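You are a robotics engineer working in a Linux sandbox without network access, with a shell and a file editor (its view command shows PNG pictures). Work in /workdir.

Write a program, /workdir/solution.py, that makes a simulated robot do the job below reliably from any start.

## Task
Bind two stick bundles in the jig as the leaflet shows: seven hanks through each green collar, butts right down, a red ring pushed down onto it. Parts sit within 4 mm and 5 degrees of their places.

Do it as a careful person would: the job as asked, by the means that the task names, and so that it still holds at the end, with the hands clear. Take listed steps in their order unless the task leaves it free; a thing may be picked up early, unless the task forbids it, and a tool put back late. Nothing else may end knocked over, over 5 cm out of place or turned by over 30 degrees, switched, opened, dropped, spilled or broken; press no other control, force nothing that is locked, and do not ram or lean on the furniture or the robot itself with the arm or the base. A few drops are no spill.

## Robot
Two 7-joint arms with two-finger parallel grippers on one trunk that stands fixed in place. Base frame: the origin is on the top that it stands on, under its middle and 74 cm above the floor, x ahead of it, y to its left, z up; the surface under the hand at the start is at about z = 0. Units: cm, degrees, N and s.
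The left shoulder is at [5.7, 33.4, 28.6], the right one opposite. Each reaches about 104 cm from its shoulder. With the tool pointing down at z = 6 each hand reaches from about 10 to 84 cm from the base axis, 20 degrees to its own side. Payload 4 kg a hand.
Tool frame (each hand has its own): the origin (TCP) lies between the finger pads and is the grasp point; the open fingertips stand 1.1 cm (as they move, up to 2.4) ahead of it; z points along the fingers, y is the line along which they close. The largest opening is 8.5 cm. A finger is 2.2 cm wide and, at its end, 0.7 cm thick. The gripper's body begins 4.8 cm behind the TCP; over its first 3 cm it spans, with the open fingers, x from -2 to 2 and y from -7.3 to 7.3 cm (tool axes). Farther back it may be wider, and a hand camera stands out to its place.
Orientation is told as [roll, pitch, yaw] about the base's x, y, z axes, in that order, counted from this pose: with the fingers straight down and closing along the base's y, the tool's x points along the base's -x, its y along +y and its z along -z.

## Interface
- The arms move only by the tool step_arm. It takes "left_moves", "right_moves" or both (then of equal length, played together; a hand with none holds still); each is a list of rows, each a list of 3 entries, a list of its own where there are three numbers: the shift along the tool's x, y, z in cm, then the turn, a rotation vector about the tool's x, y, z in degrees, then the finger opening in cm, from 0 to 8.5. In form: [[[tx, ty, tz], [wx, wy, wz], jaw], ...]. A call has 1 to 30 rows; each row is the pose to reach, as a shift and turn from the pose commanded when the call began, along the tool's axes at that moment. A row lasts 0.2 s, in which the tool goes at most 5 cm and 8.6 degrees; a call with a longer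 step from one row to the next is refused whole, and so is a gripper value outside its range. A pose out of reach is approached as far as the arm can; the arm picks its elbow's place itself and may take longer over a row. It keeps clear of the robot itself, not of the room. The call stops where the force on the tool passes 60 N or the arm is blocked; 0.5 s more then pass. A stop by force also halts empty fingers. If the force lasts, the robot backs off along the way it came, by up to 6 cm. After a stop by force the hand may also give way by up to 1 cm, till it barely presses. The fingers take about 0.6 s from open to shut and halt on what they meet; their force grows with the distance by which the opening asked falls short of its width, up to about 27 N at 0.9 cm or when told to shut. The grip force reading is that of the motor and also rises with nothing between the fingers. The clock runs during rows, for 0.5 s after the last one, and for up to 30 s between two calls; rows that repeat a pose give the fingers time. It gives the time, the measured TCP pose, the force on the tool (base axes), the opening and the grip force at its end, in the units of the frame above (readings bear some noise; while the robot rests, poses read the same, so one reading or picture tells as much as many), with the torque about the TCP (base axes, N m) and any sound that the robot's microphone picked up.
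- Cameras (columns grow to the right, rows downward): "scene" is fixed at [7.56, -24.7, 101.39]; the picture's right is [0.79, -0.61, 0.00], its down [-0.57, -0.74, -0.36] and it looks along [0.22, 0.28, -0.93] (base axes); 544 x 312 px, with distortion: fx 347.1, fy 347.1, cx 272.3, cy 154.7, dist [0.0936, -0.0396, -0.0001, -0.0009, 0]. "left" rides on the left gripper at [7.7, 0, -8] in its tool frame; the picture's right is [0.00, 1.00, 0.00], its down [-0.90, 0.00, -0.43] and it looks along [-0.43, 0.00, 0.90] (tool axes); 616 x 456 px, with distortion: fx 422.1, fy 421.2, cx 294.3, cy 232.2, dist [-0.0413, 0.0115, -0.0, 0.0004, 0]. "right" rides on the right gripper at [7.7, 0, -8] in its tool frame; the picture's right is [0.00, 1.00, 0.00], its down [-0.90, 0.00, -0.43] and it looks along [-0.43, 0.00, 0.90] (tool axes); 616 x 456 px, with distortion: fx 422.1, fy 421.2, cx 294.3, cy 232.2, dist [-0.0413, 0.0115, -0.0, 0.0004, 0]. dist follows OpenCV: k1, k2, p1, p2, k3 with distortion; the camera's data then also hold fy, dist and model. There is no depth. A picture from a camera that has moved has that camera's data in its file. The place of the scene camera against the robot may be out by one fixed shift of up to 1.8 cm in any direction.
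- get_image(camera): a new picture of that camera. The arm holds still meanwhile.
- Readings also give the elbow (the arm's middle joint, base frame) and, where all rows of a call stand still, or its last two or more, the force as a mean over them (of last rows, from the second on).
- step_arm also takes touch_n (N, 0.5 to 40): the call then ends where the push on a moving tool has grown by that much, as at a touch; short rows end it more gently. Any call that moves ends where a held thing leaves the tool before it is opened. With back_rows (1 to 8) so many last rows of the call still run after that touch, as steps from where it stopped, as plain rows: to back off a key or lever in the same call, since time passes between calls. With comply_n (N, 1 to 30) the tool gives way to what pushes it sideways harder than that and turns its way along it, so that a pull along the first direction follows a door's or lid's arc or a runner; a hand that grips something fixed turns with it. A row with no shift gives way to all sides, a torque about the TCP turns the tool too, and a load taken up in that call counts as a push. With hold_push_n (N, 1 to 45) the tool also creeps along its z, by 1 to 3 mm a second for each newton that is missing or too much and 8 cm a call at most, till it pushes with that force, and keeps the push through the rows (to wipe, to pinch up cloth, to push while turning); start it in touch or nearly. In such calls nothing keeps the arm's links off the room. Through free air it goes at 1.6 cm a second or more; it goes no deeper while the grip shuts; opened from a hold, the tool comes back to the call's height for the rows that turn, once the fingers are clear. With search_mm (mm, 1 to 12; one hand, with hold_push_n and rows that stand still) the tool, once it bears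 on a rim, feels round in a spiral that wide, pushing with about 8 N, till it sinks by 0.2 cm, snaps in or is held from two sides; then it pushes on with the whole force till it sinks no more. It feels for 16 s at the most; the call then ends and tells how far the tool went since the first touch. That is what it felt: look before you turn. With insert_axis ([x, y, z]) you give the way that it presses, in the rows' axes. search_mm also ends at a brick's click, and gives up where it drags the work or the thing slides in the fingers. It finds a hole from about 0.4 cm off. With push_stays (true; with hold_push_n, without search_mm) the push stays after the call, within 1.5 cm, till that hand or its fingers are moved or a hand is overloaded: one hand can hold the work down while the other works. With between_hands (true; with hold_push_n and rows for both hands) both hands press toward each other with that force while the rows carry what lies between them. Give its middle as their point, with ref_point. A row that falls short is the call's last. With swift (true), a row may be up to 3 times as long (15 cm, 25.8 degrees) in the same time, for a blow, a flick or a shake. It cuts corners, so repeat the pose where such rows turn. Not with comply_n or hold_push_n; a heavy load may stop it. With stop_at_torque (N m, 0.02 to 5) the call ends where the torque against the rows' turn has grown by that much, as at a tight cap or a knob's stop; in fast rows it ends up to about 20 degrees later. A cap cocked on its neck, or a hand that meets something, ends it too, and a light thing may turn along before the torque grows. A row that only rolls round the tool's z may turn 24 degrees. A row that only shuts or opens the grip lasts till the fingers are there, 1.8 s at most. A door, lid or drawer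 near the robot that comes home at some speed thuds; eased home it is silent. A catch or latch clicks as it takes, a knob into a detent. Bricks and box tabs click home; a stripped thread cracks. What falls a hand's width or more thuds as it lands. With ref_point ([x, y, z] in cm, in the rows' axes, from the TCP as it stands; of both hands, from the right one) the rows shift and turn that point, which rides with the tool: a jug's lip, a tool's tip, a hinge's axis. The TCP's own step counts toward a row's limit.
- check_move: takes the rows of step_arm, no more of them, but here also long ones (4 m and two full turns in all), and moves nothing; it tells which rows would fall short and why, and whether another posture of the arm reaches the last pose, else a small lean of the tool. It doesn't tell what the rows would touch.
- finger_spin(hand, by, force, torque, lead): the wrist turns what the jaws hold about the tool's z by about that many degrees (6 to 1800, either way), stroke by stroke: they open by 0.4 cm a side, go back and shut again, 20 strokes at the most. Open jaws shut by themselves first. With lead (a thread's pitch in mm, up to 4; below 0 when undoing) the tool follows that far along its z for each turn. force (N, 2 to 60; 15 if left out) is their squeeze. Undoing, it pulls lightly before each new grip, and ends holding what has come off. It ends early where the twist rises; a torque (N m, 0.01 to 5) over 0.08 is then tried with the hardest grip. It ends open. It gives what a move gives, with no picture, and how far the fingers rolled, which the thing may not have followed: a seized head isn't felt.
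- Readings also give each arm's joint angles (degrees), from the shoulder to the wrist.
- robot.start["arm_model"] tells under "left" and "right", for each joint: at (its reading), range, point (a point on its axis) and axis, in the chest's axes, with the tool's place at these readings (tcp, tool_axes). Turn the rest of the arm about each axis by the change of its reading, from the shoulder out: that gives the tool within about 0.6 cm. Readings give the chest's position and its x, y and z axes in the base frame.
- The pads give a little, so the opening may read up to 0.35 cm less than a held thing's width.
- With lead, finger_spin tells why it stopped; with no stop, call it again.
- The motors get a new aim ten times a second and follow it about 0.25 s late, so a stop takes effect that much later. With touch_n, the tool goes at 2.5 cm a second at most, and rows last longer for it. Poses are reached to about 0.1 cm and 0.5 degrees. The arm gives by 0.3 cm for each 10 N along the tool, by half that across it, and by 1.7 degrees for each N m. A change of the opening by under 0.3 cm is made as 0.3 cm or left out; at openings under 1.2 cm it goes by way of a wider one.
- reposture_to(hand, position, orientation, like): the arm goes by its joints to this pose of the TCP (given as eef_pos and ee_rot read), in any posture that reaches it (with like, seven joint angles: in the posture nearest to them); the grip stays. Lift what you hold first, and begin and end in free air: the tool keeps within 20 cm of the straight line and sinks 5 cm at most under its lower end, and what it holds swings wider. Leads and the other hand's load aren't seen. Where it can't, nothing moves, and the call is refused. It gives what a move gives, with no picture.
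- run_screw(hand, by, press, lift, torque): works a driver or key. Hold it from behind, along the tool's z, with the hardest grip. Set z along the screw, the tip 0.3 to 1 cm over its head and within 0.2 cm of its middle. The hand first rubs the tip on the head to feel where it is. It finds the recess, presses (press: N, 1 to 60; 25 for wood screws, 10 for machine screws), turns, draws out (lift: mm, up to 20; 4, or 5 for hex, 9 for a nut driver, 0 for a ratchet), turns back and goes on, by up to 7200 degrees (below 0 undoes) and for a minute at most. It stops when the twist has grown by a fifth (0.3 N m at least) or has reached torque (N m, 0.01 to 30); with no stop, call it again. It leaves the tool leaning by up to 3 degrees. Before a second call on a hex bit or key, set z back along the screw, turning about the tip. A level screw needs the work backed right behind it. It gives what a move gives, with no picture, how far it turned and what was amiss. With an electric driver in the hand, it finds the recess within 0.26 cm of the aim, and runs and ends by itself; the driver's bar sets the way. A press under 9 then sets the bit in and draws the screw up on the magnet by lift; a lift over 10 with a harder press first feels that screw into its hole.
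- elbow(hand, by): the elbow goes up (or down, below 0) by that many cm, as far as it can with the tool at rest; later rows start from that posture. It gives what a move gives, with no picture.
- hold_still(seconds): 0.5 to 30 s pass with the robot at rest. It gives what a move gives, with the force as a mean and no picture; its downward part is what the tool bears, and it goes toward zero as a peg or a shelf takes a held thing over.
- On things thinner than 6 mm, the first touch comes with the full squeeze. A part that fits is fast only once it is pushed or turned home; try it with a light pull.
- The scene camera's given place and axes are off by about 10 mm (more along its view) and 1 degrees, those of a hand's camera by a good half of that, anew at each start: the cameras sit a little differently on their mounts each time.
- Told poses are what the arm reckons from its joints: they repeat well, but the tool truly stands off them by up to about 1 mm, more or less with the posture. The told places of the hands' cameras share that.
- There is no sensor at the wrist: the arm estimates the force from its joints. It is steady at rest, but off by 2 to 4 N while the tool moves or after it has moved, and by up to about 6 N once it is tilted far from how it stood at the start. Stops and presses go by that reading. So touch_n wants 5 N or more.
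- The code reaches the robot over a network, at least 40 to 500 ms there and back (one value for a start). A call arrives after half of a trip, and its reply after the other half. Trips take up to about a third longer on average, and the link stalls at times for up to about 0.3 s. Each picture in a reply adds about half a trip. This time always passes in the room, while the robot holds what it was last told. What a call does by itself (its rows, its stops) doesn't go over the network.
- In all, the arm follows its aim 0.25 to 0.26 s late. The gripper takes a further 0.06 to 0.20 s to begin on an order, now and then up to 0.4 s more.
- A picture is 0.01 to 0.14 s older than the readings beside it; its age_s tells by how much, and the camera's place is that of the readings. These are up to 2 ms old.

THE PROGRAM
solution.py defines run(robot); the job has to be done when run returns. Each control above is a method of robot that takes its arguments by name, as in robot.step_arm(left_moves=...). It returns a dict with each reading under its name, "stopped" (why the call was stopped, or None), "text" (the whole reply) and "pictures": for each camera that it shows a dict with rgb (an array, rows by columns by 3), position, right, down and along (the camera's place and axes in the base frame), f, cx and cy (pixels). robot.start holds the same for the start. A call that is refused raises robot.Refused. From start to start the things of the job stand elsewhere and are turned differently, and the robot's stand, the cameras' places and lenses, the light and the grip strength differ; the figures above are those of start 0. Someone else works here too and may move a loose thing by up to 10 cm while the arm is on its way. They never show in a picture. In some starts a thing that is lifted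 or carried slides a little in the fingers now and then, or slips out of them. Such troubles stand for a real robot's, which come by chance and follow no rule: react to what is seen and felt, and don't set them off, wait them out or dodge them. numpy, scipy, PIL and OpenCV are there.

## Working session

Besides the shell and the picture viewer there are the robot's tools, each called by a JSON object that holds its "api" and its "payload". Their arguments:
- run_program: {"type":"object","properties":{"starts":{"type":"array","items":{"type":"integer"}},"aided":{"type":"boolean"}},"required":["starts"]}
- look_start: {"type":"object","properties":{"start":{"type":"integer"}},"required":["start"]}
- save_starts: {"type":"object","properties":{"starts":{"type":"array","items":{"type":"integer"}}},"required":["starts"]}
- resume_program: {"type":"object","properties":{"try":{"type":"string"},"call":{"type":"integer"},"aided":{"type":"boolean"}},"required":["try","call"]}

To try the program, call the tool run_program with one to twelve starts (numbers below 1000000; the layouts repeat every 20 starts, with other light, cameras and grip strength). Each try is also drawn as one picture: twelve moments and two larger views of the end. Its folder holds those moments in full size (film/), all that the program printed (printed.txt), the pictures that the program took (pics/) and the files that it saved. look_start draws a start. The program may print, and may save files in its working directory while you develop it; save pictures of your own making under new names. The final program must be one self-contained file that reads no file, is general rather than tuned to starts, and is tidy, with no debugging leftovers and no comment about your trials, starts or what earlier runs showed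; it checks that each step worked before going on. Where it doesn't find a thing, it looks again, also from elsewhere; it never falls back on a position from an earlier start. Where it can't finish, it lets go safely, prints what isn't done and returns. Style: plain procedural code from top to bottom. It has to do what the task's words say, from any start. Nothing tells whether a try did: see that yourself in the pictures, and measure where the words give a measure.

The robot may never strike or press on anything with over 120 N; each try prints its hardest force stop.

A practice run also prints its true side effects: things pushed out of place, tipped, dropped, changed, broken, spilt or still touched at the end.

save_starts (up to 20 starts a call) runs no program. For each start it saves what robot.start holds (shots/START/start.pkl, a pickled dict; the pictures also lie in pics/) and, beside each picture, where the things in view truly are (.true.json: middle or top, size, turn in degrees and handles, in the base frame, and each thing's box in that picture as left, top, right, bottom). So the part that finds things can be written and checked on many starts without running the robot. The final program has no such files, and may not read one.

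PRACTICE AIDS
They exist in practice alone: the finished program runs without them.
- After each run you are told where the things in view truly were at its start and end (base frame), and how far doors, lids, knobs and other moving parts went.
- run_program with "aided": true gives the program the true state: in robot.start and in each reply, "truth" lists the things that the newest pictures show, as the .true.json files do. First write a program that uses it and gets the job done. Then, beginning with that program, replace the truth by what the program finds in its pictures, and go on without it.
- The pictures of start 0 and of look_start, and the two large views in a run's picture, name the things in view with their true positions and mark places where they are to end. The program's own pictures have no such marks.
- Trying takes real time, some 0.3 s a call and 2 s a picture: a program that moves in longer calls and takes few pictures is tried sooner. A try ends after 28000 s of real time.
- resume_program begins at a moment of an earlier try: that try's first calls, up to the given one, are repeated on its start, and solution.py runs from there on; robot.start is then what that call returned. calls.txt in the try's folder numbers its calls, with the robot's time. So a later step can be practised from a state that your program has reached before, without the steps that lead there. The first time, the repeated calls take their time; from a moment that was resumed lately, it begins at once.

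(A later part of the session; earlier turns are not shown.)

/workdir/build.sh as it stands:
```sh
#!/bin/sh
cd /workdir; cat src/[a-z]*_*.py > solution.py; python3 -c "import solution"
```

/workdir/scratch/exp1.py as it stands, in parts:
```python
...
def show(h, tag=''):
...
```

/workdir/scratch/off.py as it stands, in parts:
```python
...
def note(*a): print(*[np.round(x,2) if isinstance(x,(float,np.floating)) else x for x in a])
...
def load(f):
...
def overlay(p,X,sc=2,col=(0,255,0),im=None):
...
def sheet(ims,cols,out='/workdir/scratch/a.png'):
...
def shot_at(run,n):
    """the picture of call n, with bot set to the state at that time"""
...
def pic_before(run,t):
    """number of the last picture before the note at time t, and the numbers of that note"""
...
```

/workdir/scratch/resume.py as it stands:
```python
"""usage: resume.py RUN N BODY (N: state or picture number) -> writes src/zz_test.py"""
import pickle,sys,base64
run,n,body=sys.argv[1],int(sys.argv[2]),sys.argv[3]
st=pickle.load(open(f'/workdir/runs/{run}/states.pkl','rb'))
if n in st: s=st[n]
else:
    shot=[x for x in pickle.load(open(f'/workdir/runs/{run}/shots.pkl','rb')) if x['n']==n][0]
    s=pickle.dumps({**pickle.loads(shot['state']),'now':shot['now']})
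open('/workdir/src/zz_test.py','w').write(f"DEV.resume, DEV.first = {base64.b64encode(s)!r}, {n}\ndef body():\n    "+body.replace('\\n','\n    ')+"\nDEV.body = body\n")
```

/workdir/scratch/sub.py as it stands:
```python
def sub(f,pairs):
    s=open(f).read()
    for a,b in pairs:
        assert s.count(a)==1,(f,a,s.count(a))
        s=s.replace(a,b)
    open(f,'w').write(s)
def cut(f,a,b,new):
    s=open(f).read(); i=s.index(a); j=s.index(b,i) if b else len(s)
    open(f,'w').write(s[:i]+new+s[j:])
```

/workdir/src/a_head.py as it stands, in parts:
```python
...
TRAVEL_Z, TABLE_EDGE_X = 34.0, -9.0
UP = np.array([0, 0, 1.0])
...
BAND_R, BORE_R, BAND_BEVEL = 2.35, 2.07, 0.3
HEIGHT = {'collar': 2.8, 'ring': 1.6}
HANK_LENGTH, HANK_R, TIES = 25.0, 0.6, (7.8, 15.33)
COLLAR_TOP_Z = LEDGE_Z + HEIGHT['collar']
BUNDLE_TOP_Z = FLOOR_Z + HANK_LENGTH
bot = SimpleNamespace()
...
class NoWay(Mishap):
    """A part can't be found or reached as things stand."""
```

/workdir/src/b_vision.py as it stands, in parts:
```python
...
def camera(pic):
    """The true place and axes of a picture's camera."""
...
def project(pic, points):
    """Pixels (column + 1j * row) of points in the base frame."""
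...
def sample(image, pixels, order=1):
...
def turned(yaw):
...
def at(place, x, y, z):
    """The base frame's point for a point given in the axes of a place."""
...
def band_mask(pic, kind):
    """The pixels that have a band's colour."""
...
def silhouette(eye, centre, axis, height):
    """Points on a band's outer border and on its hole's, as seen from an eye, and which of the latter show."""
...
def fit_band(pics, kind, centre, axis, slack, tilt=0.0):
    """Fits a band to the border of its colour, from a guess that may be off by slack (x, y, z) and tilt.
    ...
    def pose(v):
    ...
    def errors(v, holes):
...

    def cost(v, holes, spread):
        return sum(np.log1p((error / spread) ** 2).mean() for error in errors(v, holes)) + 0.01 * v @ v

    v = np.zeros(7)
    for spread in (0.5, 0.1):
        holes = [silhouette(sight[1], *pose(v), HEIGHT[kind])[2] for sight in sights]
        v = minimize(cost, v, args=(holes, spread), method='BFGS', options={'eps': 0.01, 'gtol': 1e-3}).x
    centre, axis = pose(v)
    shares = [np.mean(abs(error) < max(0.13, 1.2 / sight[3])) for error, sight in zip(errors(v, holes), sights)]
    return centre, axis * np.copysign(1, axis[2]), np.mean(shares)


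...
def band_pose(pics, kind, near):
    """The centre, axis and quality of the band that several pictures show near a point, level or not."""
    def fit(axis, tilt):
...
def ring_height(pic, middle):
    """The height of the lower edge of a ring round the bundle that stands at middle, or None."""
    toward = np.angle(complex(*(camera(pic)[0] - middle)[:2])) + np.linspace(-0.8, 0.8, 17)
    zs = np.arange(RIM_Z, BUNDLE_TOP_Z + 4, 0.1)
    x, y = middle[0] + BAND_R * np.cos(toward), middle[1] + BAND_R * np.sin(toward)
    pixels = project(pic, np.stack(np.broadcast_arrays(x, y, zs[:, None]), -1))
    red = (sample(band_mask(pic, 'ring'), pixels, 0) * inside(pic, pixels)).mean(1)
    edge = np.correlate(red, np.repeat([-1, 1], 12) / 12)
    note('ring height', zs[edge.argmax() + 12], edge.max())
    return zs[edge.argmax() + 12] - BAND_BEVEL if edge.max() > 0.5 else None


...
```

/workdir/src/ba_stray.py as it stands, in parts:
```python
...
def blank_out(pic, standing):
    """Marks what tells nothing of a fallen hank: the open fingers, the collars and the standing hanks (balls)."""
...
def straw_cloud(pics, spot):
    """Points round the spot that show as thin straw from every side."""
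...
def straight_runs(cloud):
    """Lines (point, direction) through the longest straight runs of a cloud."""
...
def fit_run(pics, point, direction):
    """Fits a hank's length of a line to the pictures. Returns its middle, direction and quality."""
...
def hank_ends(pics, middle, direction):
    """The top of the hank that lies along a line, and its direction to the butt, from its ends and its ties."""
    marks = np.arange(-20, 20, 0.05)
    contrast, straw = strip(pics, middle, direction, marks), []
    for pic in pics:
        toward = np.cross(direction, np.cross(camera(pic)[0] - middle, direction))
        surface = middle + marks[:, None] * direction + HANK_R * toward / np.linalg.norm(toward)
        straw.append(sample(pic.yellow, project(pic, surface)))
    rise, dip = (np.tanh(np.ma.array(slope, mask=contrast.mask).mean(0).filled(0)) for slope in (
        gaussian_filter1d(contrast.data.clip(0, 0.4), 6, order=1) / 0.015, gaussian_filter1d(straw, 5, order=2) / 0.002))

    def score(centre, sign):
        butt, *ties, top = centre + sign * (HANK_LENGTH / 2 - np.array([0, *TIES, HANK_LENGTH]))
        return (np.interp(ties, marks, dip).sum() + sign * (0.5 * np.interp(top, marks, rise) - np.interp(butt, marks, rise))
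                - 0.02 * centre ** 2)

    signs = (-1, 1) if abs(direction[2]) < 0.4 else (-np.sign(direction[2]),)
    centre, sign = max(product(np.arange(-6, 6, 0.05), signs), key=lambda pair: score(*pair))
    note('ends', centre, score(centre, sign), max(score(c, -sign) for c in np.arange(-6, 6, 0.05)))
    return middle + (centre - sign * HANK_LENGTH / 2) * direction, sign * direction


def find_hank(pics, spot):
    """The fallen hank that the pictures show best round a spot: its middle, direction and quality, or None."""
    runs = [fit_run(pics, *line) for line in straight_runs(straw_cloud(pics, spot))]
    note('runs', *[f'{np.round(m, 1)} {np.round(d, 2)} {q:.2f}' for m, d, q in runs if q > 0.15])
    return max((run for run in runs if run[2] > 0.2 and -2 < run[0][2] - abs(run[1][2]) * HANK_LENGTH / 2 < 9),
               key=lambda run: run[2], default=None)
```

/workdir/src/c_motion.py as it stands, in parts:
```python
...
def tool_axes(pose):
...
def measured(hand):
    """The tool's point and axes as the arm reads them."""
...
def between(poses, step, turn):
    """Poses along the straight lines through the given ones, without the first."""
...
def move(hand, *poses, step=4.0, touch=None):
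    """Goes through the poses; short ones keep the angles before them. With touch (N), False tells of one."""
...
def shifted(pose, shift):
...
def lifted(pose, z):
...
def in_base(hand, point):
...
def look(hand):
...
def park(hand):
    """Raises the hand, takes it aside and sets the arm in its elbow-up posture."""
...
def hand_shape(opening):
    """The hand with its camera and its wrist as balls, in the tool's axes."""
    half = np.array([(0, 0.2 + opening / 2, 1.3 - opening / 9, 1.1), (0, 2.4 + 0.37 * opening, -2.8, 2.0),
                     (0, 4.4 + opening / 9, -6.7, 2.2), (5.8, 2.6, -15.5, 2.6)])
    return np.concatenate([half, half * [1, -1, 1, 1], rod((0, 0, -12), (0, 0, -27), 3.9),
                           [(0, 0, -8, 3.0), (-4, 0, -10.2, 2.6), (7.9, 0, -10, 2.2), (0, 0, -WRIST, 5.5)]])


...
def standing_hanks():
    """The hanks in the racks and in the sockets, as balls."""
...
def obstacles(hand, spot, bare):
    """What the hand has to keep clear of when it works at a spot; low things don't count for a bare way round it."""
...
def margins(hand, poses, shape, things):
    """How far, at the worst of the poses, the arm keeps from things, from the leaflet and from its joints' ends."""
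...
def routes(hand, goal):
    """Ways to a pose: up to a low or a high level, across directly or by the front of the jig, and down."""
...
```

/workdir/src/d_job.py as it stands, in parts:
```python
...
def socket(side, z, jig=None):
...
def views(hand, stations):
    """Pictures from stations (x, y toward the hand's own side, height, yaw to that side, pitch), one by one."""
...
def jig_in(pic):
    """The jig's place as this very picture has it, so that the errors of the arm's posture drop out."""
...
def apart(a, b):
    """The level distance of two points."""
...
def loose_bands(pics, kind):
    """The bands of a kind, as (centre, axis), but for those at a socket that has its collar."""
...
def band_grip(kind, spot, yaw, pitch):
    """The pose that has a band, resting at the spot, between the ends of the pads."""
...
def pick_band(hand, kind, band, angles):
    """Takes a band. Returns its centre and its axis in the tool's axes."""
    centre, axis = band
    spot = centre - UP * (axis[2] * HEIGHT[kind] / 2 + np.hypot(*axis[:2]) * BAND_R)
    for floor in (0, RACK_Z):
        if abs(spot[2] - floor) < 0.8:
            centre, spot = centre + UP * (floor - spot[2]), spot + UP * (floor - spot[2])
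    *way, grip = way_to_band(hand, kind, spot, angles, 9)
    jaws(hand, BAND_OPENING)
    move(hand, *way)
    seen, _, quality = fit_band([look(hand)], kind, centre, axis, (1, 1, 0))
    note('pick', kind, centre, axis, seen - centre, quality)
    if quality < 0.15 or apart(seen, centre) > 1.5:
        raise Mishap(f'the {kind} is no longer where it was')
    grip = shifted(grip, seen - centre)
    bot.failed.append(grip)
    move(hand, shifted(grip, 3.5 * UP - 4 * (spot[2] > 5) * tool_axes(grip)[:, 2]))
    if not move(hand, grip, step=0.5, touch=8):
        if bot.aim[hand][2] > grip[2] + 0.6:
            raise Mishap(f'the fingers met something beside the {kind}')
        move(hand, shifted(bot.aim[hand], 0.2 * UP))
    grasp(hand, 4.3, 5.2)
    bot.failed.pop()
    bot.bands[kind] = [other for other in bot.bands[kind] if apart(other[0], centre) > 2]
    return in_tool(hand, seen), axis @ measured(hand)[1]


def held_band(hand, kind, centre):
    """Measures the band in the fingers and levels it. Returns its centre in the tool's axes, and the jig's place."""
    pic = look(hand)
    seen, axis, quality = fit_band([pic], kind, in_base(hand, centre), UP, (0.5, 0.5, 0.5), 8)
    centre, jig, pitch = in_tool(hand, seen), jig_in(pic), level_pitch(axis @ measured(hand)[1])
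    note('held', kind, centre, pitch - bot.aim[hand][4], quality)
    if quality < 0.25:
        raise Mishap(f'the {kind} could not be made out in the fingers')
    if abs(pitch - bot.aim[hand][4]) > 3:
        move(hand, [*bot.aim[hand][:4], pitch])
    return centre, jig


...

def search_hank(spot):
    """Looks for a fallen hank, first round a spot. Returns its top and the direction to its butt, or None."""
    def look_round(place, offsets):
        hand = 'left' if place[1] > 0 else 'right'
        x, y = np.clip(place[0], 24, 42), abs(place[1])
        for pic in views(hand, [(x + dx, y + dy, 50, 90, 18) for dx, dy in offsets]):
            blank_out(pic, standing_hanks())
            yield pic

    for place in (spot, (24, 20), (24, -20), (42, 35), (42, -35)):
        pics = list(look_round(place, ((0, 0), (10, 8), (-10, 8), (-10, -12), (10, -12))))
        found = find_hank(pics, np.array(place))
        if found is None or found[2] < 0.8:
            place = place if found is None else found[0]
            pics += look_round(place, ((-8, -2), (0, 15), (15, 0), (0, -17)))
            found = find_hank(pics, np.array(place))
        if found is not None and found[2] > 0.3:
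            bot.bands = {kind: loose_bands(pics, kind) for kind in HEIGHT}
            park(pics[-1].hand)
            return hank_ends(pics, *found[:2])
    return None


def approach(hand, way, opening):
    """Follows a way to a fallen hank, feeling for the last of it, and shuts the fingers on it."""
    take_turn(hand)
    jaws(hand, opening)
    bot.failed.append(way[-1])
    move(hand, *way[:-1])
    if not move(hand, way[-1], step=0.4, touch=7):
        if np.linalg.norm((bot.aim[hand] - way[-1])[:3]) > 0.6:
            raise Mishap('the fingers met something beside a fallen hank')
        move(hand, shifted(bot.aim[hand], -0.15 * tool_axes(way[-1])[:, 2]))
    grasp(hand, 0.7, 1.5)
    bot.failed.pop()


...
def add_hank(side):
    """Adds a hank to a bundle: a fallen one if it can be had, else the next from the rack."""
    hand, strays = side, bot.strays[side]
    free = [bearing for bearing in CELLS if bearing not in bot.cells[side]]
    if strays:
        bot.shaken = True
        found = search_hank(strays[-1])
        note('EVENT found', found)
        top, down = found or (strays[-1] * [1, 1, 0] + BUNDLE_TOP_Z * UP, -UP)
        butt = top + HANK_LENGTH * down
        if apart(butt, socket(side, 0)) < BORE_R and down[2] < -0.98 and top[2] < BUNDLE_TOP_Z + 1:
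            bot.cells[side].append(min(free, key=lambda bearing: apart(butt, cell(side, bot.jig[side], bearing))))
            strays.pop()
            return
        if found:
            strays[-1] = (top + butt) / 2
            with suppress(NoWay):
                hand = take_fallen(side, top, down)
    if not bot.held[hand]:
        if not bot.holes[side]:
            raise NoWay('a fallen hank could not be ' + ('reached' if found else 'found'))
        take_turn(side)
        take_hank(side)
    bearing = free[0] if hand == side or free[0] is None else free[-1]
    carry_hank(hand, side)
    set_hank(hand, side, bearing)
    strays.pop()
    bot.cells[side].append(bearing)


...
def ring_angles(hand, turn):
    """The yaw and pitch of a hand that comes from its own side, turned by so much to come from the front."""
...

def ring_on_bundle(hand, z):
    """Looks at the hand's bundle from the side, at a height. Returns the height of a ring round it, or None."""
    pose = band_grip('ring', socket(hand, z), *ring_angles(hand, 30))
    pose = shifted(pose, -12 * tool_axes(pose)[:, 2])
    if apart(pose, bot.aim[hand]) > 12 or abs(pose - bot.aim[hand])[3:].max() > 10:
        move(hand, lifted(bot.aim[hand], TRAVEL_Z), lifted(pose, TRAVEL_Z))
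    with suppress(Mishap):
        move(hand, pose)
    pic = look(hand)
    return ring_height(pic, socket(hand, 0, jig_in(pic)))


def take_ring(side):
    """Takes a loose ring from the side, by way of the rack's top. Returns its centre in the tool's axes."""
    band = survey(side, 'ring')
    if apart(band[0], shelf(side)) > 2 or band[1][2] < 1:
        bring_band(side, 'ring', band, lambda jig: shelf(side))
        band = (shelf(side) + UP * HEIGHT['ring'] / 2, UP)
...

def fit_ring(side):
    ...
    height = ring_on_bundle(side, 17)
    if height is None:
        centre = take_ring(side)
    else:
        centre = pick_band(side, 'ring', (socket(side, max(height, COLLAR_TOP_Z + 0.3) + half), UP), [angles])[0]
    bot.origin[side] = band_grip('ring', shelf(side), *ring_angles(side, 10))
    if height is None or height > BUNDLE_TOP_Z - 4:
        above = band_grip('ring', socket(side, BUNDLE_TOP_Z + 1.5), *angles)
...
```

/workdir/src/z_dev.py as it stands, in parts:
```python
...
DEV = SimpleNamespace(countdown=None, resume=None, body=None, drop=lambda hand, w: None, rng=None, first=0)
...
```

View /workdir/scratch/a.png

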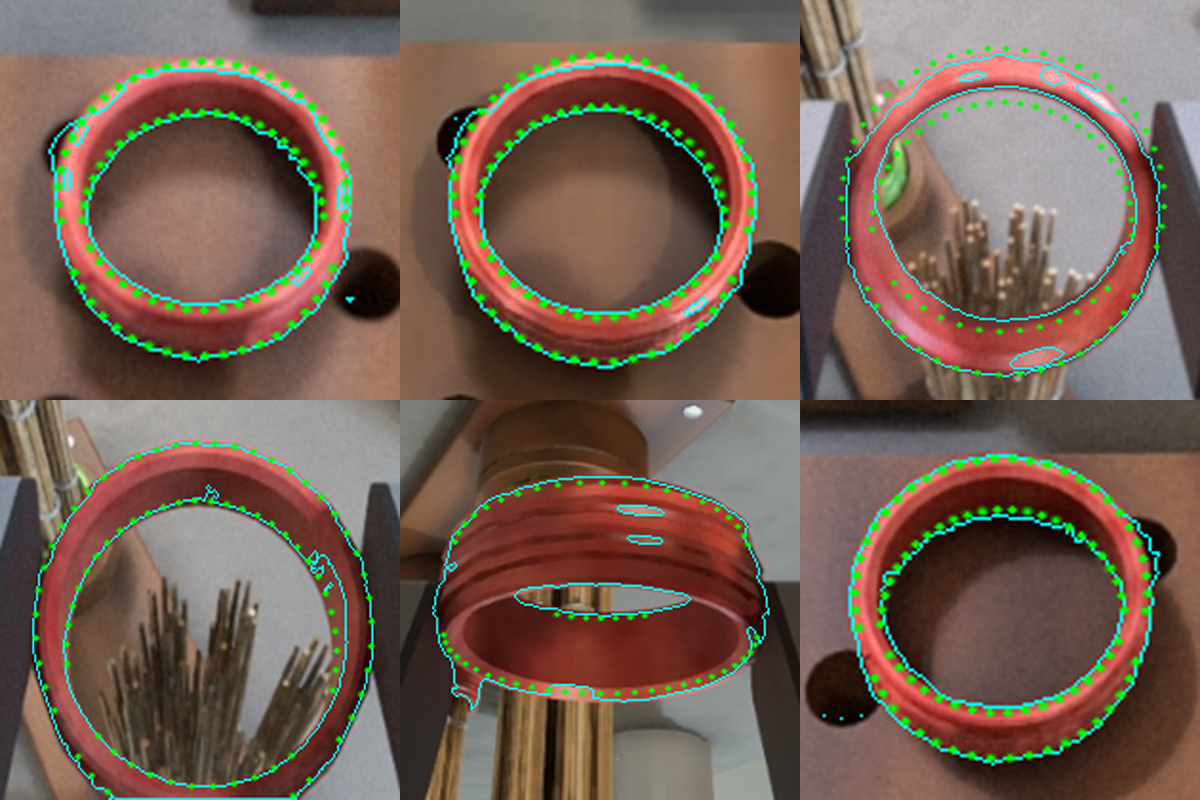

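```bash
cd /workdir; cat > scratch/t2.py <<'E'
exec(open('/workdir/scratch/off.py').read())
for run,t,held in (('020_start121',998.3,0),('020_start120',964.0,1),('020_start121',1235.4,0)):
    n,v=pic_before(run,t); p=shot_at(run,n)
    c=in_base(p.hand,np.array(v[:3])) if held else np.array(v[:3])+v[6:9]
    mask=band_mask(p,'ring'); eye=camera(p)[0]
    gap = cv2.distanceTransform(1 - mask, cv2.DIST_L2, 5) - cv2.distanceTransform(mask, cv2.DIST_L2, 5)
    o,i,h=silhouette(eye,c,UP,1.6); sc=p.shot['f']/np.linalg.norm(c-eye)
    g=cv2.GaussianBlur(gap,(0,0),1.0)
    print(sc, (sample(g,project(p,o[::3]))/sc), sample(g,project(p,i[h][::3]))/sc)
    print(fit_band([p],'ring',np.array(v[:3]) if not held else c,UP,(1,1,0)))
E
python3 scratch/t2.py; grep -n 'def fit_band' -A32 scratch/src_v1/b_vision.py | tail -24
```

```text
20.504471217514496 [-0.08 -0.06 -0.1  -0.15 -0.08  0.16  0.1   0.1   0.14  0.06  0.15 -0.05 -0.07 -0.07 -0.08 -0.07] [-0.14 -0.12 -0.04 -0.18 -0.13 -0.12 -0.08 -0.04 -0.08 -0.09 -0.1  -0.13 -0.15 -0.14]
(array([39.6 , 20.87,  4.8 ]), array([0., 0., 1.]), np.float64(0.3))
33.86218535392444 [-0.19 -0.29 -0.04 -0.04 -0.03 -0.   -0.02  0.    0.01 -0.01 -0.04  0.03 -0.05 -0.07 -0.09 -0.2 ] [-0.02 -0.01  0.07  0.16  0.   -0.04 -0.04  0.03 -0.03 -0.03 -0.03  0.04  0.   -0.02]
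(array([29.54, -2.2 , 28.53]), array([0., 0., 1.]), np.float64(0.8636363636363636))
20.6812170353116 [-0.05 -0.06 -0.05 -0.07 -0.18 -0.15 -0.08 -0.09 -0.1  -0.09 -0.07 -0.07 -0.12 -0.16 -0.11 -0.07] [-0.14 -0.11 -0.11 -0.07 -0.04 -0.11 -0.17 -0.15 -0.14 -0.12  0.04 -0.11 -0.18 -0.12]
(array([ 39.61, -18.93,   4.8 ]), array([0., 0., 1.]), np.float64(0.2111111111111111))
222-    scale = pic.shot['f'] / np.linalg.norm(centre - eye)
223-    freedom = np.array([*slack, *[np.radians(tilt)] * 3, 0.05])
224-
225-    def pose(v):
226-        return centre + (v * freedom)[:3], Rotation.from_rotvec((v * freedom)[3:6]).apply(axis)
227-
228-    def errors(v):
229-        outer, inner = silhouette(eye, *pose(v), HEIGHT[kind])
230-        pixels = project(pic, np.concatenate([outer, inner]))
231-        return (sample(gap, pixels) / scale + v[6] * freedom[6])[inside(pic, pixels)]
232-
233-    def cost(v, width):
234-        return np.log1p((errors(v) / width) ** 2).sum() / max(len(errors(v)), 1) + 0.01 * v @ v
235-
236-    v = np.zeros(7)
237-    for width in (0.5, 0.1):
238-        v = minimize(cost, v, args=(width,), method='BFGS', options={'eps': 0.01, 'gtol': 1e-3}).x
239-    return *pose(v), np.sum(abs(errors(v)) < max(0.13, 1.2 / scale)) / max(len(errors(v)), 48)
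240-
241-
242-def find_bands(pic, kind, floor=0.0):
243-    """The bands of a kind that stand on a level floor, as (centre, axis, quality)."""
244-    count, _, boxes, middles = cv2.connectedComponentsWithStats(band_mask(pic, kind))
245-    found = []
```

```bash
cd /workdir; cat > scratch/t2.py <<'E'
exec(open('/workdir/scratch/off.py').read())
_min=minimize
def minimize(f,v,**k):
    r=_min(f,v,**k); print('   ',r.x,round(r.fun,3),r.nit,r.message[:30]); return r
for run,t,held in (('020_start121',998.3,0),('020_start121',1235.4,0),('020_start121',1017.8,1)):
    n,v=pic_before(run,t); p=shot_at(run,n)
    if held: print(fit_band([p],'ring',in_base(p.hand,np.array([-.8,0,1.6])),UP,(.5,.5,.5),8))
    else: print(fit_band([p],'ring',np.array(v[:3]),UP,(1,1,0)))
E
python3 scratch/t2.py
```

```text
    [ 0.22  0.39 -0.   -0.   -0.   -0.    0.56] 0.035 8 Desired error not necessarily 
    [ 0.22  0.36 -0.   -0.   -0.   -0.    1.6 ] 0.414 8 Desired error not necessarily 
(array([39.6 , 20.87,  4.8 ]), array([0., 0., 1.]), np.float64(0.3))
    [ 0.15 -0.31 -0.   -0.   -0.   -0.    1.  ] 0.031 9 Desired error not necessarily 
    [ 0.15 -0.32 -0.   -0.   -0.   -0.    1.95] 0.22 7 Desired error not necessarily 
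(array([ 39.61, -18.93,   4.8 ]), array([0., 0., 1.]), np.float64(0.2111111111111111))
    [-0.5  -0.38  0.26 -0.17  0.08 -0.   -0.1 ] 0.087 6 Desired error not necessarily 
    [-0.31 -0.11  0.83  0.85 -0.62 -0.   -0.76] 0.858 12 Desired error not necessarily 
(array([34.38,  8.09, 30.01]), array([-0.09, -0.12,  0.99]), np.float64(0.23863636363636365))
```

```bash
cd /workdir; python3 - <<'E'
exec(open('/workdir/scratch/sub.py').read())
sub('/workdir/src/b_vision.py',[("""    centre, axis = pose(v)
    shares = [np.mean(abs(error) < max(0.13, 1.2 / sight[3])) for error, sight in zip(errors(v, holes), sights)]
""","""    shares = [np.mean(abs(error) < max(0.13, 1.2 / sight[3])) for error, sight in zip(errors(v, holes), sights)]
    centre, axis = pose(v)
""")])
E
cat > scratch/t2.py <<'E'
exec(open('/workdir/scratch/off.py').read())
run='020_start120'
n,v=pic_before(run,981.6); p=shot_at(run,n); print(n)
print([ (t['centre'],t['tilt'],t['yaw']) for t in p.truth if 'ring' in t['name']])
b=band_pose([p],'ring',socket('left',14.7)); print(b)
o,i,h=silhouette(camera(p)[0],b[0],b[1],1.6)
sheet([overlay(p,np.concatenate([o,i[h]]),1,(0,255,0))],1)
E
python3 scratch/t2.py; grep ' runs ' runs/020_start119/log.txt | cut -c1-200 | sed -n '3,24p'
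```

```text
497
[([30.1, -2.9, 14.1], 1, -71.0)]
level (array([29.97, -3.7 , 13.12]), array([0., 0., 1.]), np.float64(0.5697674418604651)) tilted (array([30.06, -3.67, 12.98]), array([0.48, 0.8 , 0.35]), np.float64(0.6511627906976745))
(array([29.97, -3.7 , 13.12]), array([0., 0., 1.]), np.float64(0.5697674418604651))
 891.1 runs [ 56.  -13.7   3.1] [-0.36 -0.04  0.93] 0.22
 923.1 runs [38.6 50.6 17.4] [ 0.1  -0.62  0.78] 0.32 [35.5 49.6 18.3] [ 0.19 -0.54  0.82] 0.28 [44.7 49.2 20. ] [-0.06 -0.6   0.8 ] 0.28 [33.4 56.1  8.8] [ 0.19 -0.55  0.81] 0.22 [41.8 47.2 20.2] [-0
 976.7 runs [41.3 64.9  1.2] [-0.    1.   -0.02] 0.41 [36.5 65.5  1.2] [-0.    1.   -0.04] 0.45 [37.2 57.2 16.4] [ 0.    1.   -0.05] 0.52
 985.5 runs [32.3 69.   5.9] [ 0.08 -0.78  0.62] 0.20 [36.9 58.8 17.9] [ 0.04  0.98 -0.19] 0.40 [36.6 67.3  5.8] [ 0.02 -0.84  0.55] 0.19 [44.7 66.8  9.2] [-0.13 -0.64  0.76] 0.19 [49.3 69.8  7.3] [-0
1045.9 runs [ 56.9 -13.5   1.7] [-0.43 -0.07  0.9 ] 0.27 [ 57.3 -21.6   1.7] [-0.44  0.08  0.89] 0.27
1078.7 runs [41.9 46.8 22.2] [ 0.02 -0.66  0.75] 0.27 [35.1 51.  16.3] [ 0.17 -0.63  0.76] 0.33 [38.6 50.9 17.7] [ 0.1  -0.61  0.78] 0.32 [33.1 49.3 20. ] [ 0.27 -0.54  0.8 ] 0.25 [45.  50.8 17.1] [-0
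1133.6 runs [49.2 54.8 16.2] [-0.09 -0.54  0.84] 0.30 [31.7 64.8  1.3] [-0.    1.   -0.03] 0.45 [45.9 49.1 23.1] [-0.01 -0.63  0.78] 0.22 [36.  51.8 25.8] [-0.02 -0.58  0.81] 0.16
1144.8 runs [49.4 55.  15.1] [-0.09 -0.57  0.82] 0.22 [39.5 62.6 15.2] [ 0.1  -0.88  0.46] 0.16
1204.1 runs [ 56.5 -13.5   2.5] [-0.41 -0.08  0.91] 0.22
1237.3 runs [35.5 49.8 17.9] [ 0.19 -0.54  0.82] 0.30 [41.8 55.8 15.5] [ 0.   -0.91  0.42] 0.23 [38.2 53.5 14.2] [ 0.08 -0.75  0.66] 0.21
1394.4 runs [44.3 41.7  4.3] [-0.32 -0.95  0.07] 0.56 [44.3 41.7  4.2] [-0.32 -0.95  0.08] 0.56 [44.2 41.4  4.3] [-0.32 -0.95  0.08] 0.57
1409.5 runs [44.3 41.6  4.2] [-0.32 -0.94  0.09] 0.63 [41.8 50.4 19.4] [ 0.01 -0.85  0.52] 0.17
1521.3 runs [49.8 56.7 10.6] [-0.09 -0.64  0.77] 0.26 [45.8 49.9 23.9] [-0.01 -0.55  0.83] 0.22
1528.9 runs [45.1 68.5  5.6] [-0.13 -0.8   0.58] 0.22 [23.7 67.3  7.2] [ 0.16 -0.8   0.58] 0.26 [43.3 46.6 24.1] [ 0.07 -0.75  0.66] 0.17 [28.4 63.5 10.1] [ 0.11 -0.76  0.64] 0.24 [36.  56.5 17.3] [-0
1587.6 runs [ 56.5 -13.5   2.5] [-0.41 -0.08  0.91] 0.25 [ 57.  -21.5   2.5] [-0.46  0.08  0.88] 0.26
1618.8 runs [35.4 50.5 17.7] [ 0.18 -0.6   0.78] 0.31 [41.9 47.  21.9] [ 0.02 -0.65  0.76] 0.26 [38.7 50.2 18.4] [ 0.1  -0.61  0.78] 0.32 [45.  51.  16.5] [-0.05 -0.69  0.72] 0.28 [33.  48.9 19.6] [ 0
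1684.0 runs [32.4 68.   6. ] [ 0.09 -0.82  0.56] 0.21 [33.5 63.9 12.4] [ 0.1  -0.75  0.66] 0.24 [37.7 55.3 22.1] [ 0.04 -0.67  0.74] 0.23 [40.4 51.5 23.9] [-0.03 -0.7   0.72] 0.24 [28.2 68.2  6.3] [ 0
1744.4 runs [ 56.2 -13.7   2.9] [-0.37 -0.04  0.93] 0.22
1775.8 runs [38.7 50.4 18.7] [ 0.11 -0.6   0.79] 0.31 [41.8 46.7 22.2] [ 0.01 -0.66  0.76] 0.25 [35.5 49.7 18.3] [ 0.19 -0.53  0.83] 0.29 [44.8 50.1 19. ] [-0.06 -0.6   0.8 ] 0.30 [38.8 49.7 19.6] [ 0
1844.8 runs [37.4 57.6 17.6] [ 0.03 -0.79  0.61] 0.29 [49.6 68.2  6.7] [-0.14 -0.79  0.59] 0.19 [27.2 65.9  6.3] [-0.03  0.86 -0.52] 0.20 [43.8 57.9 17.6] [-0.08 -0.78  0.62] 0.31 [35.6 51.2 25.5] [ 0
1905.3 runs [ 56.7 -21.5   3.1] [-0.46  0.07  0.89] 0.26 [ 56.5 -13.6   2.6] [-0.42 -0.07  0.91] 0.26
1936.7 runs [35.5 50.6 17.9] [ 0.18 -0.6   0.78] 0.31 [38.7 49.6 18.8] [ 0.11 -0.54  0.83] 0.30 [41.8 49.1 20.2] [ 0.02 -0.6   0.8 ] 0.26 [35.3 50.9 17. ] [ 0.17 -0.63  0.76] 0.32 [44.8 49.1 20.2] [-0
```

View /workdir/scratch/a.png

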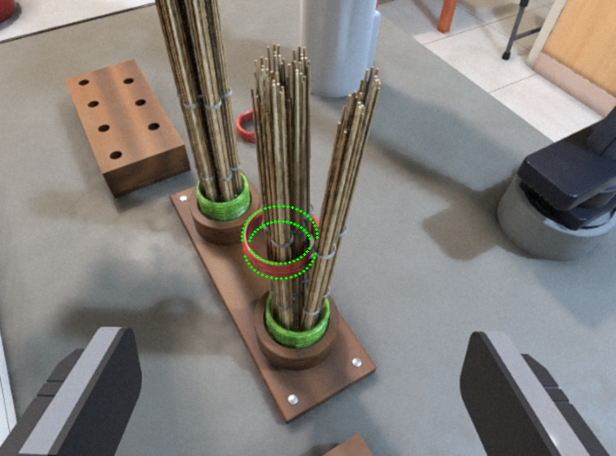

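```bash
cd /workdir; grep ' ends ' runs/020_start119/log.txt | awk '{printf "%s:%s ", $1, $4}'; scratch/lg.sh 020_start121 624 631 | cut -c1-110; python3 - <<'E'
exec(open('/workdir/scratch/sub.py').read())
C,D,B='/workdir/src/c_motion.py','/workdir/src/d_job.py','/workdir/src/b_vision.py'
sub(B,[("edge.max() > 0.5 else None","edge.max() > 0.2 else None")])
sub('/workdir/src/ba_stray.py',[("""    return max((run for run in runs if run[2] > 0.2 and -2 < run[0][2] - abs(run[1][2]) * HANK_LENGTH / 2 < 9),
               key=lambda run: run[2], default=None)""","""    runs = [(middle, direction, quality - 0.01 * max(0, np.linalg.norm((middle - spot)[:2]) - 20))
            for middle, direction, quality in runs if -2 < middle[2] - abs(direction[2]) * HANK_LENGTH / 2 < 9]
    return max((run for run in runs if run[2] > 0.2), key=lambda run: run[2], default=None)""")])
cut(D,"def search_hank","def approach",'''def search_hank(spot):
    """Looks for a fallen hank round a spot. Returns its top and the direction to its butt, or None."""
    def look_round(place, offsets):
        hand = 'left' if place[1] > 0 else 'right'
        x, y = np.clip(place[0], 24, 42), abs(place[1])
        for pic in views(hand, [(x + dx, y + dy, 50, 90, 18) for dx, dy in offsets]):
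            blank_out(pic, standing_hanks())
            yield pic

    pics = list(look_round(spot, ((0, 0), (10, 8), (-10, 8), (-10, -12), (10, -12))))
    found = find_hank(pics, spot)
    if found is None or found[2] < 0.75:
        pics += look_round(spot if found is None else found[0], ((-8, -2), (0, 15), (15, 0), (0, -17)))
        found = find_hank(pics, spot)
    park(bot.working)
    if found is None or found[2] < 0.4:
        return None
    bot.bands = {kind: loose_bands(pics, kind) for kind in HEIGHT}
    return hank_ends(pics, *found[:2])


''')
sub(D,[("""        found = search_hank(strays[-1])
""","""        found = search_hank(strays[-1])
        if not found and not bot.holes[side] and apart(strays[-1], socket(side, 0)) > BORE_R:
            places = (at(bot.jig[side], x, y, 0) for x, y in ((-8, 15), (-8, -15), (10, 30), (10, -30)))
            found = next(filter(None, map(search_hank, places)), None)
"""),
("""    seen, axis, quality = fit_band([pic], kind, in_base(hand, centre), UP, (0.5, 0.5, 0.5), 8)
""","""    tilts = Rotation.from_rotvec(np.outer([0, -25, 25], measured(hand)[1][:, 1]), degrees=True).apply(UP)
    seen, axis, quality = max((fit_band([pic], kind, in_base(hand, centre), axis, (0.5, 0.5, 0.5), 8) for axis in tilts),
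                              key=lambda fit: fit[2] + 0.5 * fit[1][2])
"""),
("    if quality < 0.25:\n","    if quality < 0.4:\n"),
("if quality < 0.15 or apart","if quality < 0.3 or apart"),
])
cut(D,"def ring_on_bundle","def take_ring",'''def side_view(hand, z, turn=30):
    """A picture of the hand's bundle from the side, with the fingers pointing at a height on it."""
    pose = band_grip('ring', socket(hand, z), *ring_angles(hand, turn))
    pose = shifted(pose, -12 * tool_axes(pose)[:, 2])
    if apart(pose, bot.aim[hand]) > 13 or abs(pose[4] - bot.aim[hand][4]) > 20:
        move(hand, lifted(bot.aim[hand], TRAVEL_Z), lifted(pose, TRAVEL_Z))
    with suppress(Mishap):
        move(hand, pose)
    return look(hand)


def ring_on_bundle(hand, z):
    """The height of a ring round the hand's bundle, looked for near a height; None if there is none."""
    pic = side_view(hand, z)
    return ring_height(pic, socket(hand, 0, jig_in(pic)))


def take_ring_again(side, height):
    """Takes a ring that has slipped onto a bundle, clear of any hank that it has shut out."""
    pics = [side_view(side, height, turn) for turn in (30, 0)]
    centre = fit_band(pics, 'ring', socket(side, height + HEIGHT['ring'] / 2), UP, (1, 1, 1))[0]
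    centre[2] = max(centre[2], COLLAR_TOP_Z + HEIGHT['ring'] / 2 + 0.2)
    angles = [ring_angles(side, turn) for turn in (30, 15, 0, -15, -30)]
    across = [abs((centre - socket(side, 0)) @ turned(yaw)[:, 1]) for yaw, _ in angles]
    angles = [pair for pair, offset in zip(angles, across) if offset < min(across) + 0.3]
    return pick_band(side, 'ring', (centre, UP), angles)[0]


''')
sub(D,[("""    if height is None:
        centre = take_ring(side)
    else:
        centre = pick_band(side, 'ring', (socket(side, max(height, COLLAR_TOP_Z + 0.3) + half), UP), [angles])[0]
""","""    centre = take_ring(side) if height is None else take_ring_again(side, height)
"""),("height > BUNDLE_TOP_Z - 4:","height > COLLAR_TOP_Z + 2:")])
E
grep -n 'state' runs/020_start120/log.txt | tail -3; grep -n -A6 'test drop left \[29.57' runs/020_start120/log.txt | cut -c1-100
```

```text
519.2:2.64 666.9:2.71 946.7:0.17 1102.2:0.23 1435.6:2.67 1642.3:0.27 1801.4:0.4 1962.0:0.18 2428.1:0.13 2581.7:0.15 2734.6:0.26 #301 L t626.1 [36.9 32 25.2] [-0.1 0 90] F[0.3 -0.2 0] w1 q[-116 -15 -101 112 -16 66 112] e[10 22 69]
#302 L t627.8 [36.9 32 33.1] [-0.1 0 90] F[1.3 -1.5 -1.8] w1 q[-105 -8 -95 101 -8 79 102] e[ 6 27 70]
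#303 L t630.6 [26.9 13.4 33] [0 -0.3 90] F[0.6 -0.8 -0.8] w0 q[-61 -28 -68 104 -25 88 86] e[-4 16 66] stopped 
630.6 MISHAP add_hank L the part slipped out of the fingers
481:       # state 411 add_hank ('left',)
501:       # state 427 add_hank ('left',)
521:       # state 443 fit_ring ('left',)
578: 965.8 EVENT test drop left [29.57, -1.98, 29.54]
579-       #489 step left t968.7 [29.57, -1.98, 29.54] [-0.1, 47.1, 60.0] F[-0.1, -0.3, -0.5] w0.0 q
580- 968.7 MISHAP fit_ring left the part slipped out of the fingers
581-       #490 step left t969.8 [29.54, -2.0, 36.95] [-0.2, 46.9, 60.0] F[-0.9, -0.4, -1.8] w0.0 q[
582-       #491 repo left t973.5 [37.97, 42.06, 44.03] [0.0, 0.2, 90.2] F[-1.6, 0.1, -0.5] w0.0 q[-2
583-       #492 step right t974.4 [38.0, -42.01, 43.99] [0.1, 0.2, -89.8] F[-0.3, -0.2, 0.2] w0.0 q[
584-       #493 repo right t975.4 [38.0, -42.02, 43.99] [0.1, 0.2, -89.8] F[-0.4, -0.2, 0.2] w0.0 q[
```

```bash
cd /workdir; for f in runs/01[6-9]*/log.txt runs/020_start12*/log.txt; do grep -A1 ' ends ' $f | grep -v '^--' | paste - - | awk '{gsub(/[][(),]|array/,""); printf "%s/%s(%s) ", $4,$5,$NF}'; done; echo
```

```text
1.36/1.17(-1.) 2.39/1.49(0.01) 2.19/1.39(0.04) 2.16/1.38(0.) 2.2/1.46(0.01) 2.18/1.49(0.01) 2.07/1.34(0.02) 2.15/1.36(0.01) 2.17/1.33(0.01) 1.47/1.28(-1.) 2.54/1.49(-0.04) 2.67/1.65(-0.08) 2.63/1.52(-0.06) 2.66/1.54(-0.07) 2.63/1.57(-0.07) 2.65/1.6(-0.06) 2.61/1.48(-0.07) 2.75/1.81(0.02) 2.77/1.83(0.01) 2.81/1.91(-0.01) 2.76/1.84(0.) 2.79/1.86(0.01) 2.79/1.84(-0.) 2.77/1.82(0.01) 2.24/1.39(0.) 2.61/1.76(0.01) 2.62/1.66(0.02) 2.34/1.57(0.03) 1.19/0.9(-1.) 2.51/1.71(0.02) 2.67/1.73(0.02) 2.2/1.54(0.02) 1.43/1.32(-1.) 1.4/1.13(-1.) 1.41/1.18(-1.) 1.33/1.14(-1.) 2.75/1.75(0.02) 1.15/1.04(-1.) 1.55/1.43(-1.) 2.49/1.56(0.02) 2.29/1.43(-0.) 2.57/1.62(0.01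) 2.18/1.27(-0.01) 2.26/1.34(-0.01) 2.73/1.91(0.02) 
```

```bash
cd /workdir; python3 - <<'E'
exec(open('/workdir/scratch/sub.py').read())
C,D,B,S='/workdir/src/c_motion.py','/workdir/src/d_job.py','/workdir/src/b_vision.py','/workdir/src/ba_stray.py'
sub(S,[('''"""The top of the hank that lies along a line, and its direction to the butt, from its ends and its ties."""''','''"""The top of the hank along a line and its direction to the butt, and how well its ends and ties show."""'''),
("* direction, sign * direction\n","* direction, sign * direction, score(centre, sign)\n")])
cut(S,"def find_hank",None,'''def find_hank(pics, spot):
    """The fallen hank that the pictures show best round a spot, as (top, direction to the butt, quality), or None."""
    runs = [fit_run(pics, *line) for line in straight_runs(straw_cloud(pics, spot))]
    note('runs', *[f'{np.round(m, 1)} {np.round(d, 2)} {q:.2f}' for m, d, q in runs if q > 0.15])
    for middle, direction, quality in sorted(runs, key=lambda run: -run[2]):
        if quality > 0.25 and -2 < middle[2] - abs(direction[2]) * HANK_LENGTH / 2 < 9:
            top, down, marks = hank_ends(pics, middle, direction)
            if marks > 0.75:
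                return top, down, quality
    return None
''')
sub(D,[("""        pics += look_round(spot if found is None else found[0], ((-8, -2), (0, 15), (15, 0), (0, -17)))
        found = find_hank(pics, spot)
    park(bot.working)
    if found is None or found[2] < 0.4:
        return None
    bot.bands = {kind: loose_bands(pics, kind) for kind in HEIGHT}
    return hank_ends(pics, *found[:2])
""","""        middle = spot if found is None else found[0] + found[1] * HANK_LENGTH / 2
        pics += look_round(middle, ((-8, -2), (0, 15), (15, 0), (0, -17)))
        found = find_hank(pics, spot)
    bot.bands = {kind: loose_bands(pics, kind) for kind in HEIGHT}
    park(bot.working)
    return found and found[:2]
""")])
E
python3 scratch/resume.py 020_start120 497 "attempt(fit_ring,'left'); attempt(fit_ring,'right'); print('done')"; ./build.sh
```

```text
(no output)
```

{"api": "resume_program", "payload": {"try": "020_start120", "call": 497, "aided": true}}

```text
start 120: the program ran to its end; ended at 1116 s after 95 calls; force stops 0; side effects: none; picture: runs/021_start120/film.png
truly, at the start (base frame, cm): palm stick hank middle [37.6, 24.5, 13.3], turned -90.0 degrees; palm stick hank middle [37.6, 19.5, 13.3], turned -90.0 degrees; palm stick hank middle [37.6, 14.5, 13.3], turned -90.0 degrees; palm stick hank middle [37.6, 9.5, 13.3], turned -90.0 degrees; palm stick hank middle [32.6, 22.0, 13.3], turned -90.0 degrees; palm stick hank middle [32.6, 17.0, 13.3], turned -90.0 degrees; palm stick hank middle [32.6, 12.0, 13.3], turned -90.0 degrees; green raffia collar middle [12.1, -1.6, 1.4], turned 6.0 degrees; red raffia ring middle [22.7, 25.0, 0.8], turned -13.0 degrees; palm stick hank middle [37.6, -27.5, 13.3], turned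 -90.0 degrees; palm stick hank middle [37.6, -32.5, 13.3], turned -90.0 degrees; palm stick hank middle [37.6, -37.5, 13.3], turned -90.0 degrees; palm stick hank middle [37.6, -42.5, 13.3], turned -90.0 degrees; palm stick hank middle [32.6, -30.0, 13.3], turned -90.0 degrees; palm stick hank middle [32.6, -35.0, 13.3], turned -90.0 degrees; palm stick hank middle [32.6, -40.0, 13.3], turned -90.0 degrees
truly, at the end (base frame, cm): palm stick hank middle [27.9, -0.9, 13.7], turned -93.0 degrees; palm stick hank middle [29.2, 0.0, 13.7], turned -90.0 degrees; palm stick hank middle [30.8, -1.6, 13.7], turned -90.0 degrees; palm stick hank middle [29.6, -2.1, 13.7], turned -90.0 degrees; palm stick hank middle [28.7, -2.8, 13.7], turned -90.0 degrees; palm stick hank middle [29.7, -3.4, 13.7], turned -90.0 degrees; palm stick hank middle [30.7, -2.8, 13.7], turned -90.0 degrees; green raffia collar middle [29.5, -1.9, 4.8], turned -39.0 degrees; red raffia ring middle [30.1, -2.9, 14.1], turned -71.0 degrees; palm stick hank middle [29.5, -16.0, 13.7], turned -90.0 degrees; palm stick hank middle [30.8, -16.7, 13.7], turned -90.0 degrees; palm stick hank middle [29.6, -17.3, 13.7], turned -90.0 degrees; palm stick hank middle [28.2, -16.7, 13.7], turned -90.0 degrees; palm stick hank middle [30.7, -15.3, 13.7], turned -89.0 degrees; palm stick hank middle [29.5, -14.5, 13.7], turned -90.0 degrees; palm stick hank middle [28.3, -15.3, 13.7], turned -180.0 degrees
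angles, 9)
                 ~~~~~~~~~~~^^^^^^^^^^^^^^^^^^^^^^^^^^^^^
  File "solution.py", line 917, in way_to_band
    return best_way(options(hand, ways, spot, 2.2, BAND_OPENING))[1]
           ~~~~~~~~^^^^^^^^^^^^^^^^^^^^^^^^^^^^^^^^^^^^^^^^^^^^^^
  File "solution.py", line 791, in best_way
    raise NoWay('there is no clear way to the part')
<run_path>.NoWay: there is no clear way to the part
```

```bash
cd /workdir; scratch/lg.sh 021_start120 980 1012 | grep -v '^#.*repo' | head -12 | cut -c1-120; cat > scratch/t2.py <<'E'
exec(open('/workdir/scratch/off.py').read())
run='021_start120'
ns=[s['n'] for s in pickle.load(open(f'/workdir/runs/{run}/shots.pkl','rb'))]; print(ns[:4])
pics=[shot_at(run,n) for n in ns[1:3]]
side='left'
centre=fit_band(pics,'ring',socket(side,14.7),UP,(1,1,1)); print(centre); centre=centre[0]
for turn in (30,15,0,-15,-30):
    a=ring_angles(side,turn); spot=centre-.8*UP; g=band_grip('ring',spot,*a)
    w=routes(side,shifted(g,4*UP-5*tool_axes(g)[:,2]))[0]+[g]
    print(turn,abs((centre - socket(side, 0)) @ turned(a[0])[:, 1]).round(2),margins(side,between([bot.aim[side],*w],3,12),hand_shape(7),obstacles(side,spot,2.2)))
E
python3 scratch/t2.py
```

```text
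#498 L t983 [35.3 7.9 25] [-0.3 61.9 59.7] F[-0.3 -1 -1.1] w8.5 q[-12 35 -20 107 -45 77 139] e[29 38 63]
#499 L t983.9 [35.3 7.9 25] [-0.3 61.9 59.7] F[-0.4 -0.9 -1] w8.5 q[-12 35 -20 107 -45 77 139] e[29 38 63]
#500 pic L
983.9 ring height 13.95 0.34
#501 L t985.3 [35.3 7.9 21.6] [-0.3 62.2 59.7] F[0.2 -0.5 -0.6] w8.5 q[-12 39 -19 108 -45 73 143] e[32 39 61]
#502 pic L
#503 L t987.2 [29.4 9.5 21.7] [0.1 62.1 90.6] F[1.3 0 -2.9] w8.5 q[-25 26 -20 144 -75 56 165] e[22 41 66]
#504 pic L
987.2 MISHAP fit_ring L there is no clear way to the part
#505 L t989.5 [29.4 9.5 37] [0.1 61.8 90.4] F[0.8 0 -2.7] w8.5 q[-30 -2 -19 129 -62 81 128] e[ 5 33 71]
#507 R t994.5 [38 -42 44] [0.1 0.2 -89.8] F[-0.3 -0.1 0.2] w0 q[-15 3 1 79 0 98 106] e[ 8 -34 71]
#509 L t996.4 [38 42 44] [0.1 -0.1 89.9] F[-1.1 0.6 -0.1] w8.5 q[-16 3 0 79 0 98 106] e[ 8 34 71]
[500, 502, 504, 512]
(array([30.2 , -3.27, 13.94]), array([0., 0., 1.]), np.float64(0.45731707317073167))
30 1.18 [-0.8   5.69 -0.06 28.43 13.65 10.45 13.81  0.  ]
15 0.98 [-0.44  9.73 -0.06 36.61 13.1  12.71 11.27  0.  ]
0 0.72 [-0.18 10.6  -0.07 44.87 12.67 13.35  5.32  0.  ]
-15 0.41 [ 0.03 11.54 -6.95 45.56 12.7  11.19 -1.85  0.  ]
-30 0.08 [  0.38  12.53 -11.47  45.56  12.87   7.01 -10.21   0.  ]
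```

```bash
cd /workdir; python3 - <<'E'
exec(open('/workdir/scratch/sub.py').read())
C,D,B,S='/workdir/src/c_motion.py','/workdir/src/d_job.py','/workdir/src/b_vision.py','/workdir/src/ba_stray.py'
sub(C,[("""    half = np.array([(0, 0.2 + opening / 2, 1.3 - opening / 9, 1.1), (0, 2.4 + 0.37 * opening, -2.8, 2.0),
                     (0, 4.4 + opening / 9, -6.7, 2.2), (5.8, 2.6, -15.5, 2.6)])
""","""    pad, tip = opening / 2, 2.4 - opening / 9
    half = np.array([(0.5, pad + 0.4, tip - 0.6, 0.7), (-0.5, pad + 0.4, tip - 0.6, 0.7), (0, pad + 0.9, tip - 2.2, 1.2),
                     (0, 2.4 + 0.37 * opening, -2.8, 2.0), (0, 4.4 + opening / 9, -6.7, 2.2), (5.8, 2.6, -15.5, 2.6)])
""")])
cut(D,"    angles = [ring_angles(side, turn) for turn in (30, 15","def take_ring(",'''    angles = [ring_angles(side, turn) for turn in (30, 15, 0, -15, -30)]
    for pair in sorted(angles, key=lambda pair: abs((centre - socket(side, 0)) @ turned(pair[0])[:, 1]) // 0.3):
        with suppress(NoWay):
            return pick_band(side, 'ring', (centre, UP), [pair])[0]
    raise NoWay('the ring on the bundle could not be reached')


''')
sub(D,[("for turn in (30, 0)]","for turn in (0, 30)]")])
E
./build.sh
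```

```text
(no output)
```

{"api": "resume_program", "payload": {"try": "020_start120", "call": 497, "aided": true}}

```text
start 120: the program ran to its end; ended at 1200 s after 118 calls; force stops 0; side effects: none; picture: runs/022_start120/film.png
truly, at the start (base frame, cm): palm stick hank middle [37.6, 24.5, 13.3], turned -90.0 degrees; palm stick hank middle [37.6, 19.5, 13.3], turned -90.0 degrees; palm stick hank middle [37.6, 14.5, 13.3], turned -90.0 degrees; palm stick hank middle [37.6, 9.5, 13.3], turned -90.0 degrees; palm stick hank middle [32.6, 22.0, 13.3], turned -90.0 degrees; palm stick hank middle [32.6, 17.0, 13.3], turned -90.0 degrees; palm stick hank middle [32.6, 12.0, 13.3], turned -90.0 degrees; green raffia collar middle [12.1, -1.6, 1.4], turned 6.0 degrees; red raffia ring middle [22.7, 25.0, 0.8], turned -13.0 degrees; palm stick hank middle [37.6, -27.5, 13.3], turned -90.0 degrees; palm stick hank middle [37.6, -32.5, 13.3], turned -90.0 degrees; palm stick hank middle [37.6, -37.5, 13.3], turned -90.0 degrees; palm stick hank middle [37.6, -42.5, 13.3], turned -90.0 degrees; palm stick hank middle [32.6, -30.0, 13.3], turned -90.0 degrees; palm stick hank middle [32.6, -35.0, 13.3], turned -90.0 degrees; palm stick hank middle [32.6, -40.0, 13.3], turned -90.0 degrees
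truly, at the end (base frame, cm): palm stick hank middle [28.3, -1.3, 13.7], turned -89.0 degrees; palm stick hank middle [29.5, -0.7, 13.7], turned -92.0 degrees; palm stick hank middle [30.7, -1.3, 13.7], turned -89.0 degrees; palm stick hank middle [29.5, -1.9, 13.7], turned -90.0 degrees; palm stick hank middle [28.4, -2.5, 13.7], turned -92.0 degrees; palm stick hank middle [29.6, -3.2, 13.7], turned -94.0 degrees; palm stick hank middle [30.7, -2.6, 13.7], turned -94.0 degrees; green raffia collar middle [29.5, -2.0, 4.8], turned -44.0 degrees; red raffia ring middle [29.5, -2.0, 7.0], turned -104.0 degrees; palm stick hank middle [29.5, -16.0, 13.7], turned -90.0 degrees; palm stick hank middle [30.6, -16.6, 13.7], turned -89.0 degrees; palm stick hank middle [29.5, -17.3, 13.7], turned -89.0 degrees; palm stick hank middle [28.3, -16.7, 13.7], turned -90.0 degrees; palm stick hank middle [30.7, -15.3, 13.7], turned -89.0 degrees; palm stick hank middle [29.5, -14.6, 13.7], turned -90.0 degrees; palm stick hank middle [28.3, -15.3, 13.7], turned -180.0 degrees
done
```

```bash
cd /workdir; cat > src/zz_test.py <<'E'
def test_drop(hand, w):
    caller = [f.name for f in traceback.extract_stack()]
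    if caller[-3] == 'take_hank':
        return DEV.rng.integers(2, 14) if DEV.rng.random() < 0.2 else None
    if caller[-3] == 'pick_band' and DEV.rng.random() < 0.4:
        return DEV.rng.integers(1, 18)
DEV.drop = test_drop
E
./build.sh; cp src/zz_test.py scratch/zz_drop_all.py; cat scratch/fin.py
```

```text
import pickle,time
exec(open('/workdir/scratch/off.py').read())
ev=pickle.load(open('/workdir/scratch/ev014.pkl','rb'))
def setup(k):
    run,ss=ev[k]
    vars(bot).update(pickle.loads(ss[0]['state']))
    pics=[load(s['file']) for s in ss]
    standing=np.concatenate([np.linspace([*hole(s,i)+3*UP,.8],[*hole(s,i)+[.6,0,25],1.6],40) for s in SIDE for i in bot.holes[s]]+[np.linspace([*socket(s,5),r],[*socket(s,26),r+.4],30) for s in SIDE for r in [2.1 if bot.cells[s]>1 else .8] if bot.cells[s]]+[np.zeros((0,4))])
    for p in pics: blank_out(p,standing)
    T=[np.array(t['centre']) for s in ss for t in s['truth'] if 'hank' in t['name']]
    return pics,T
```

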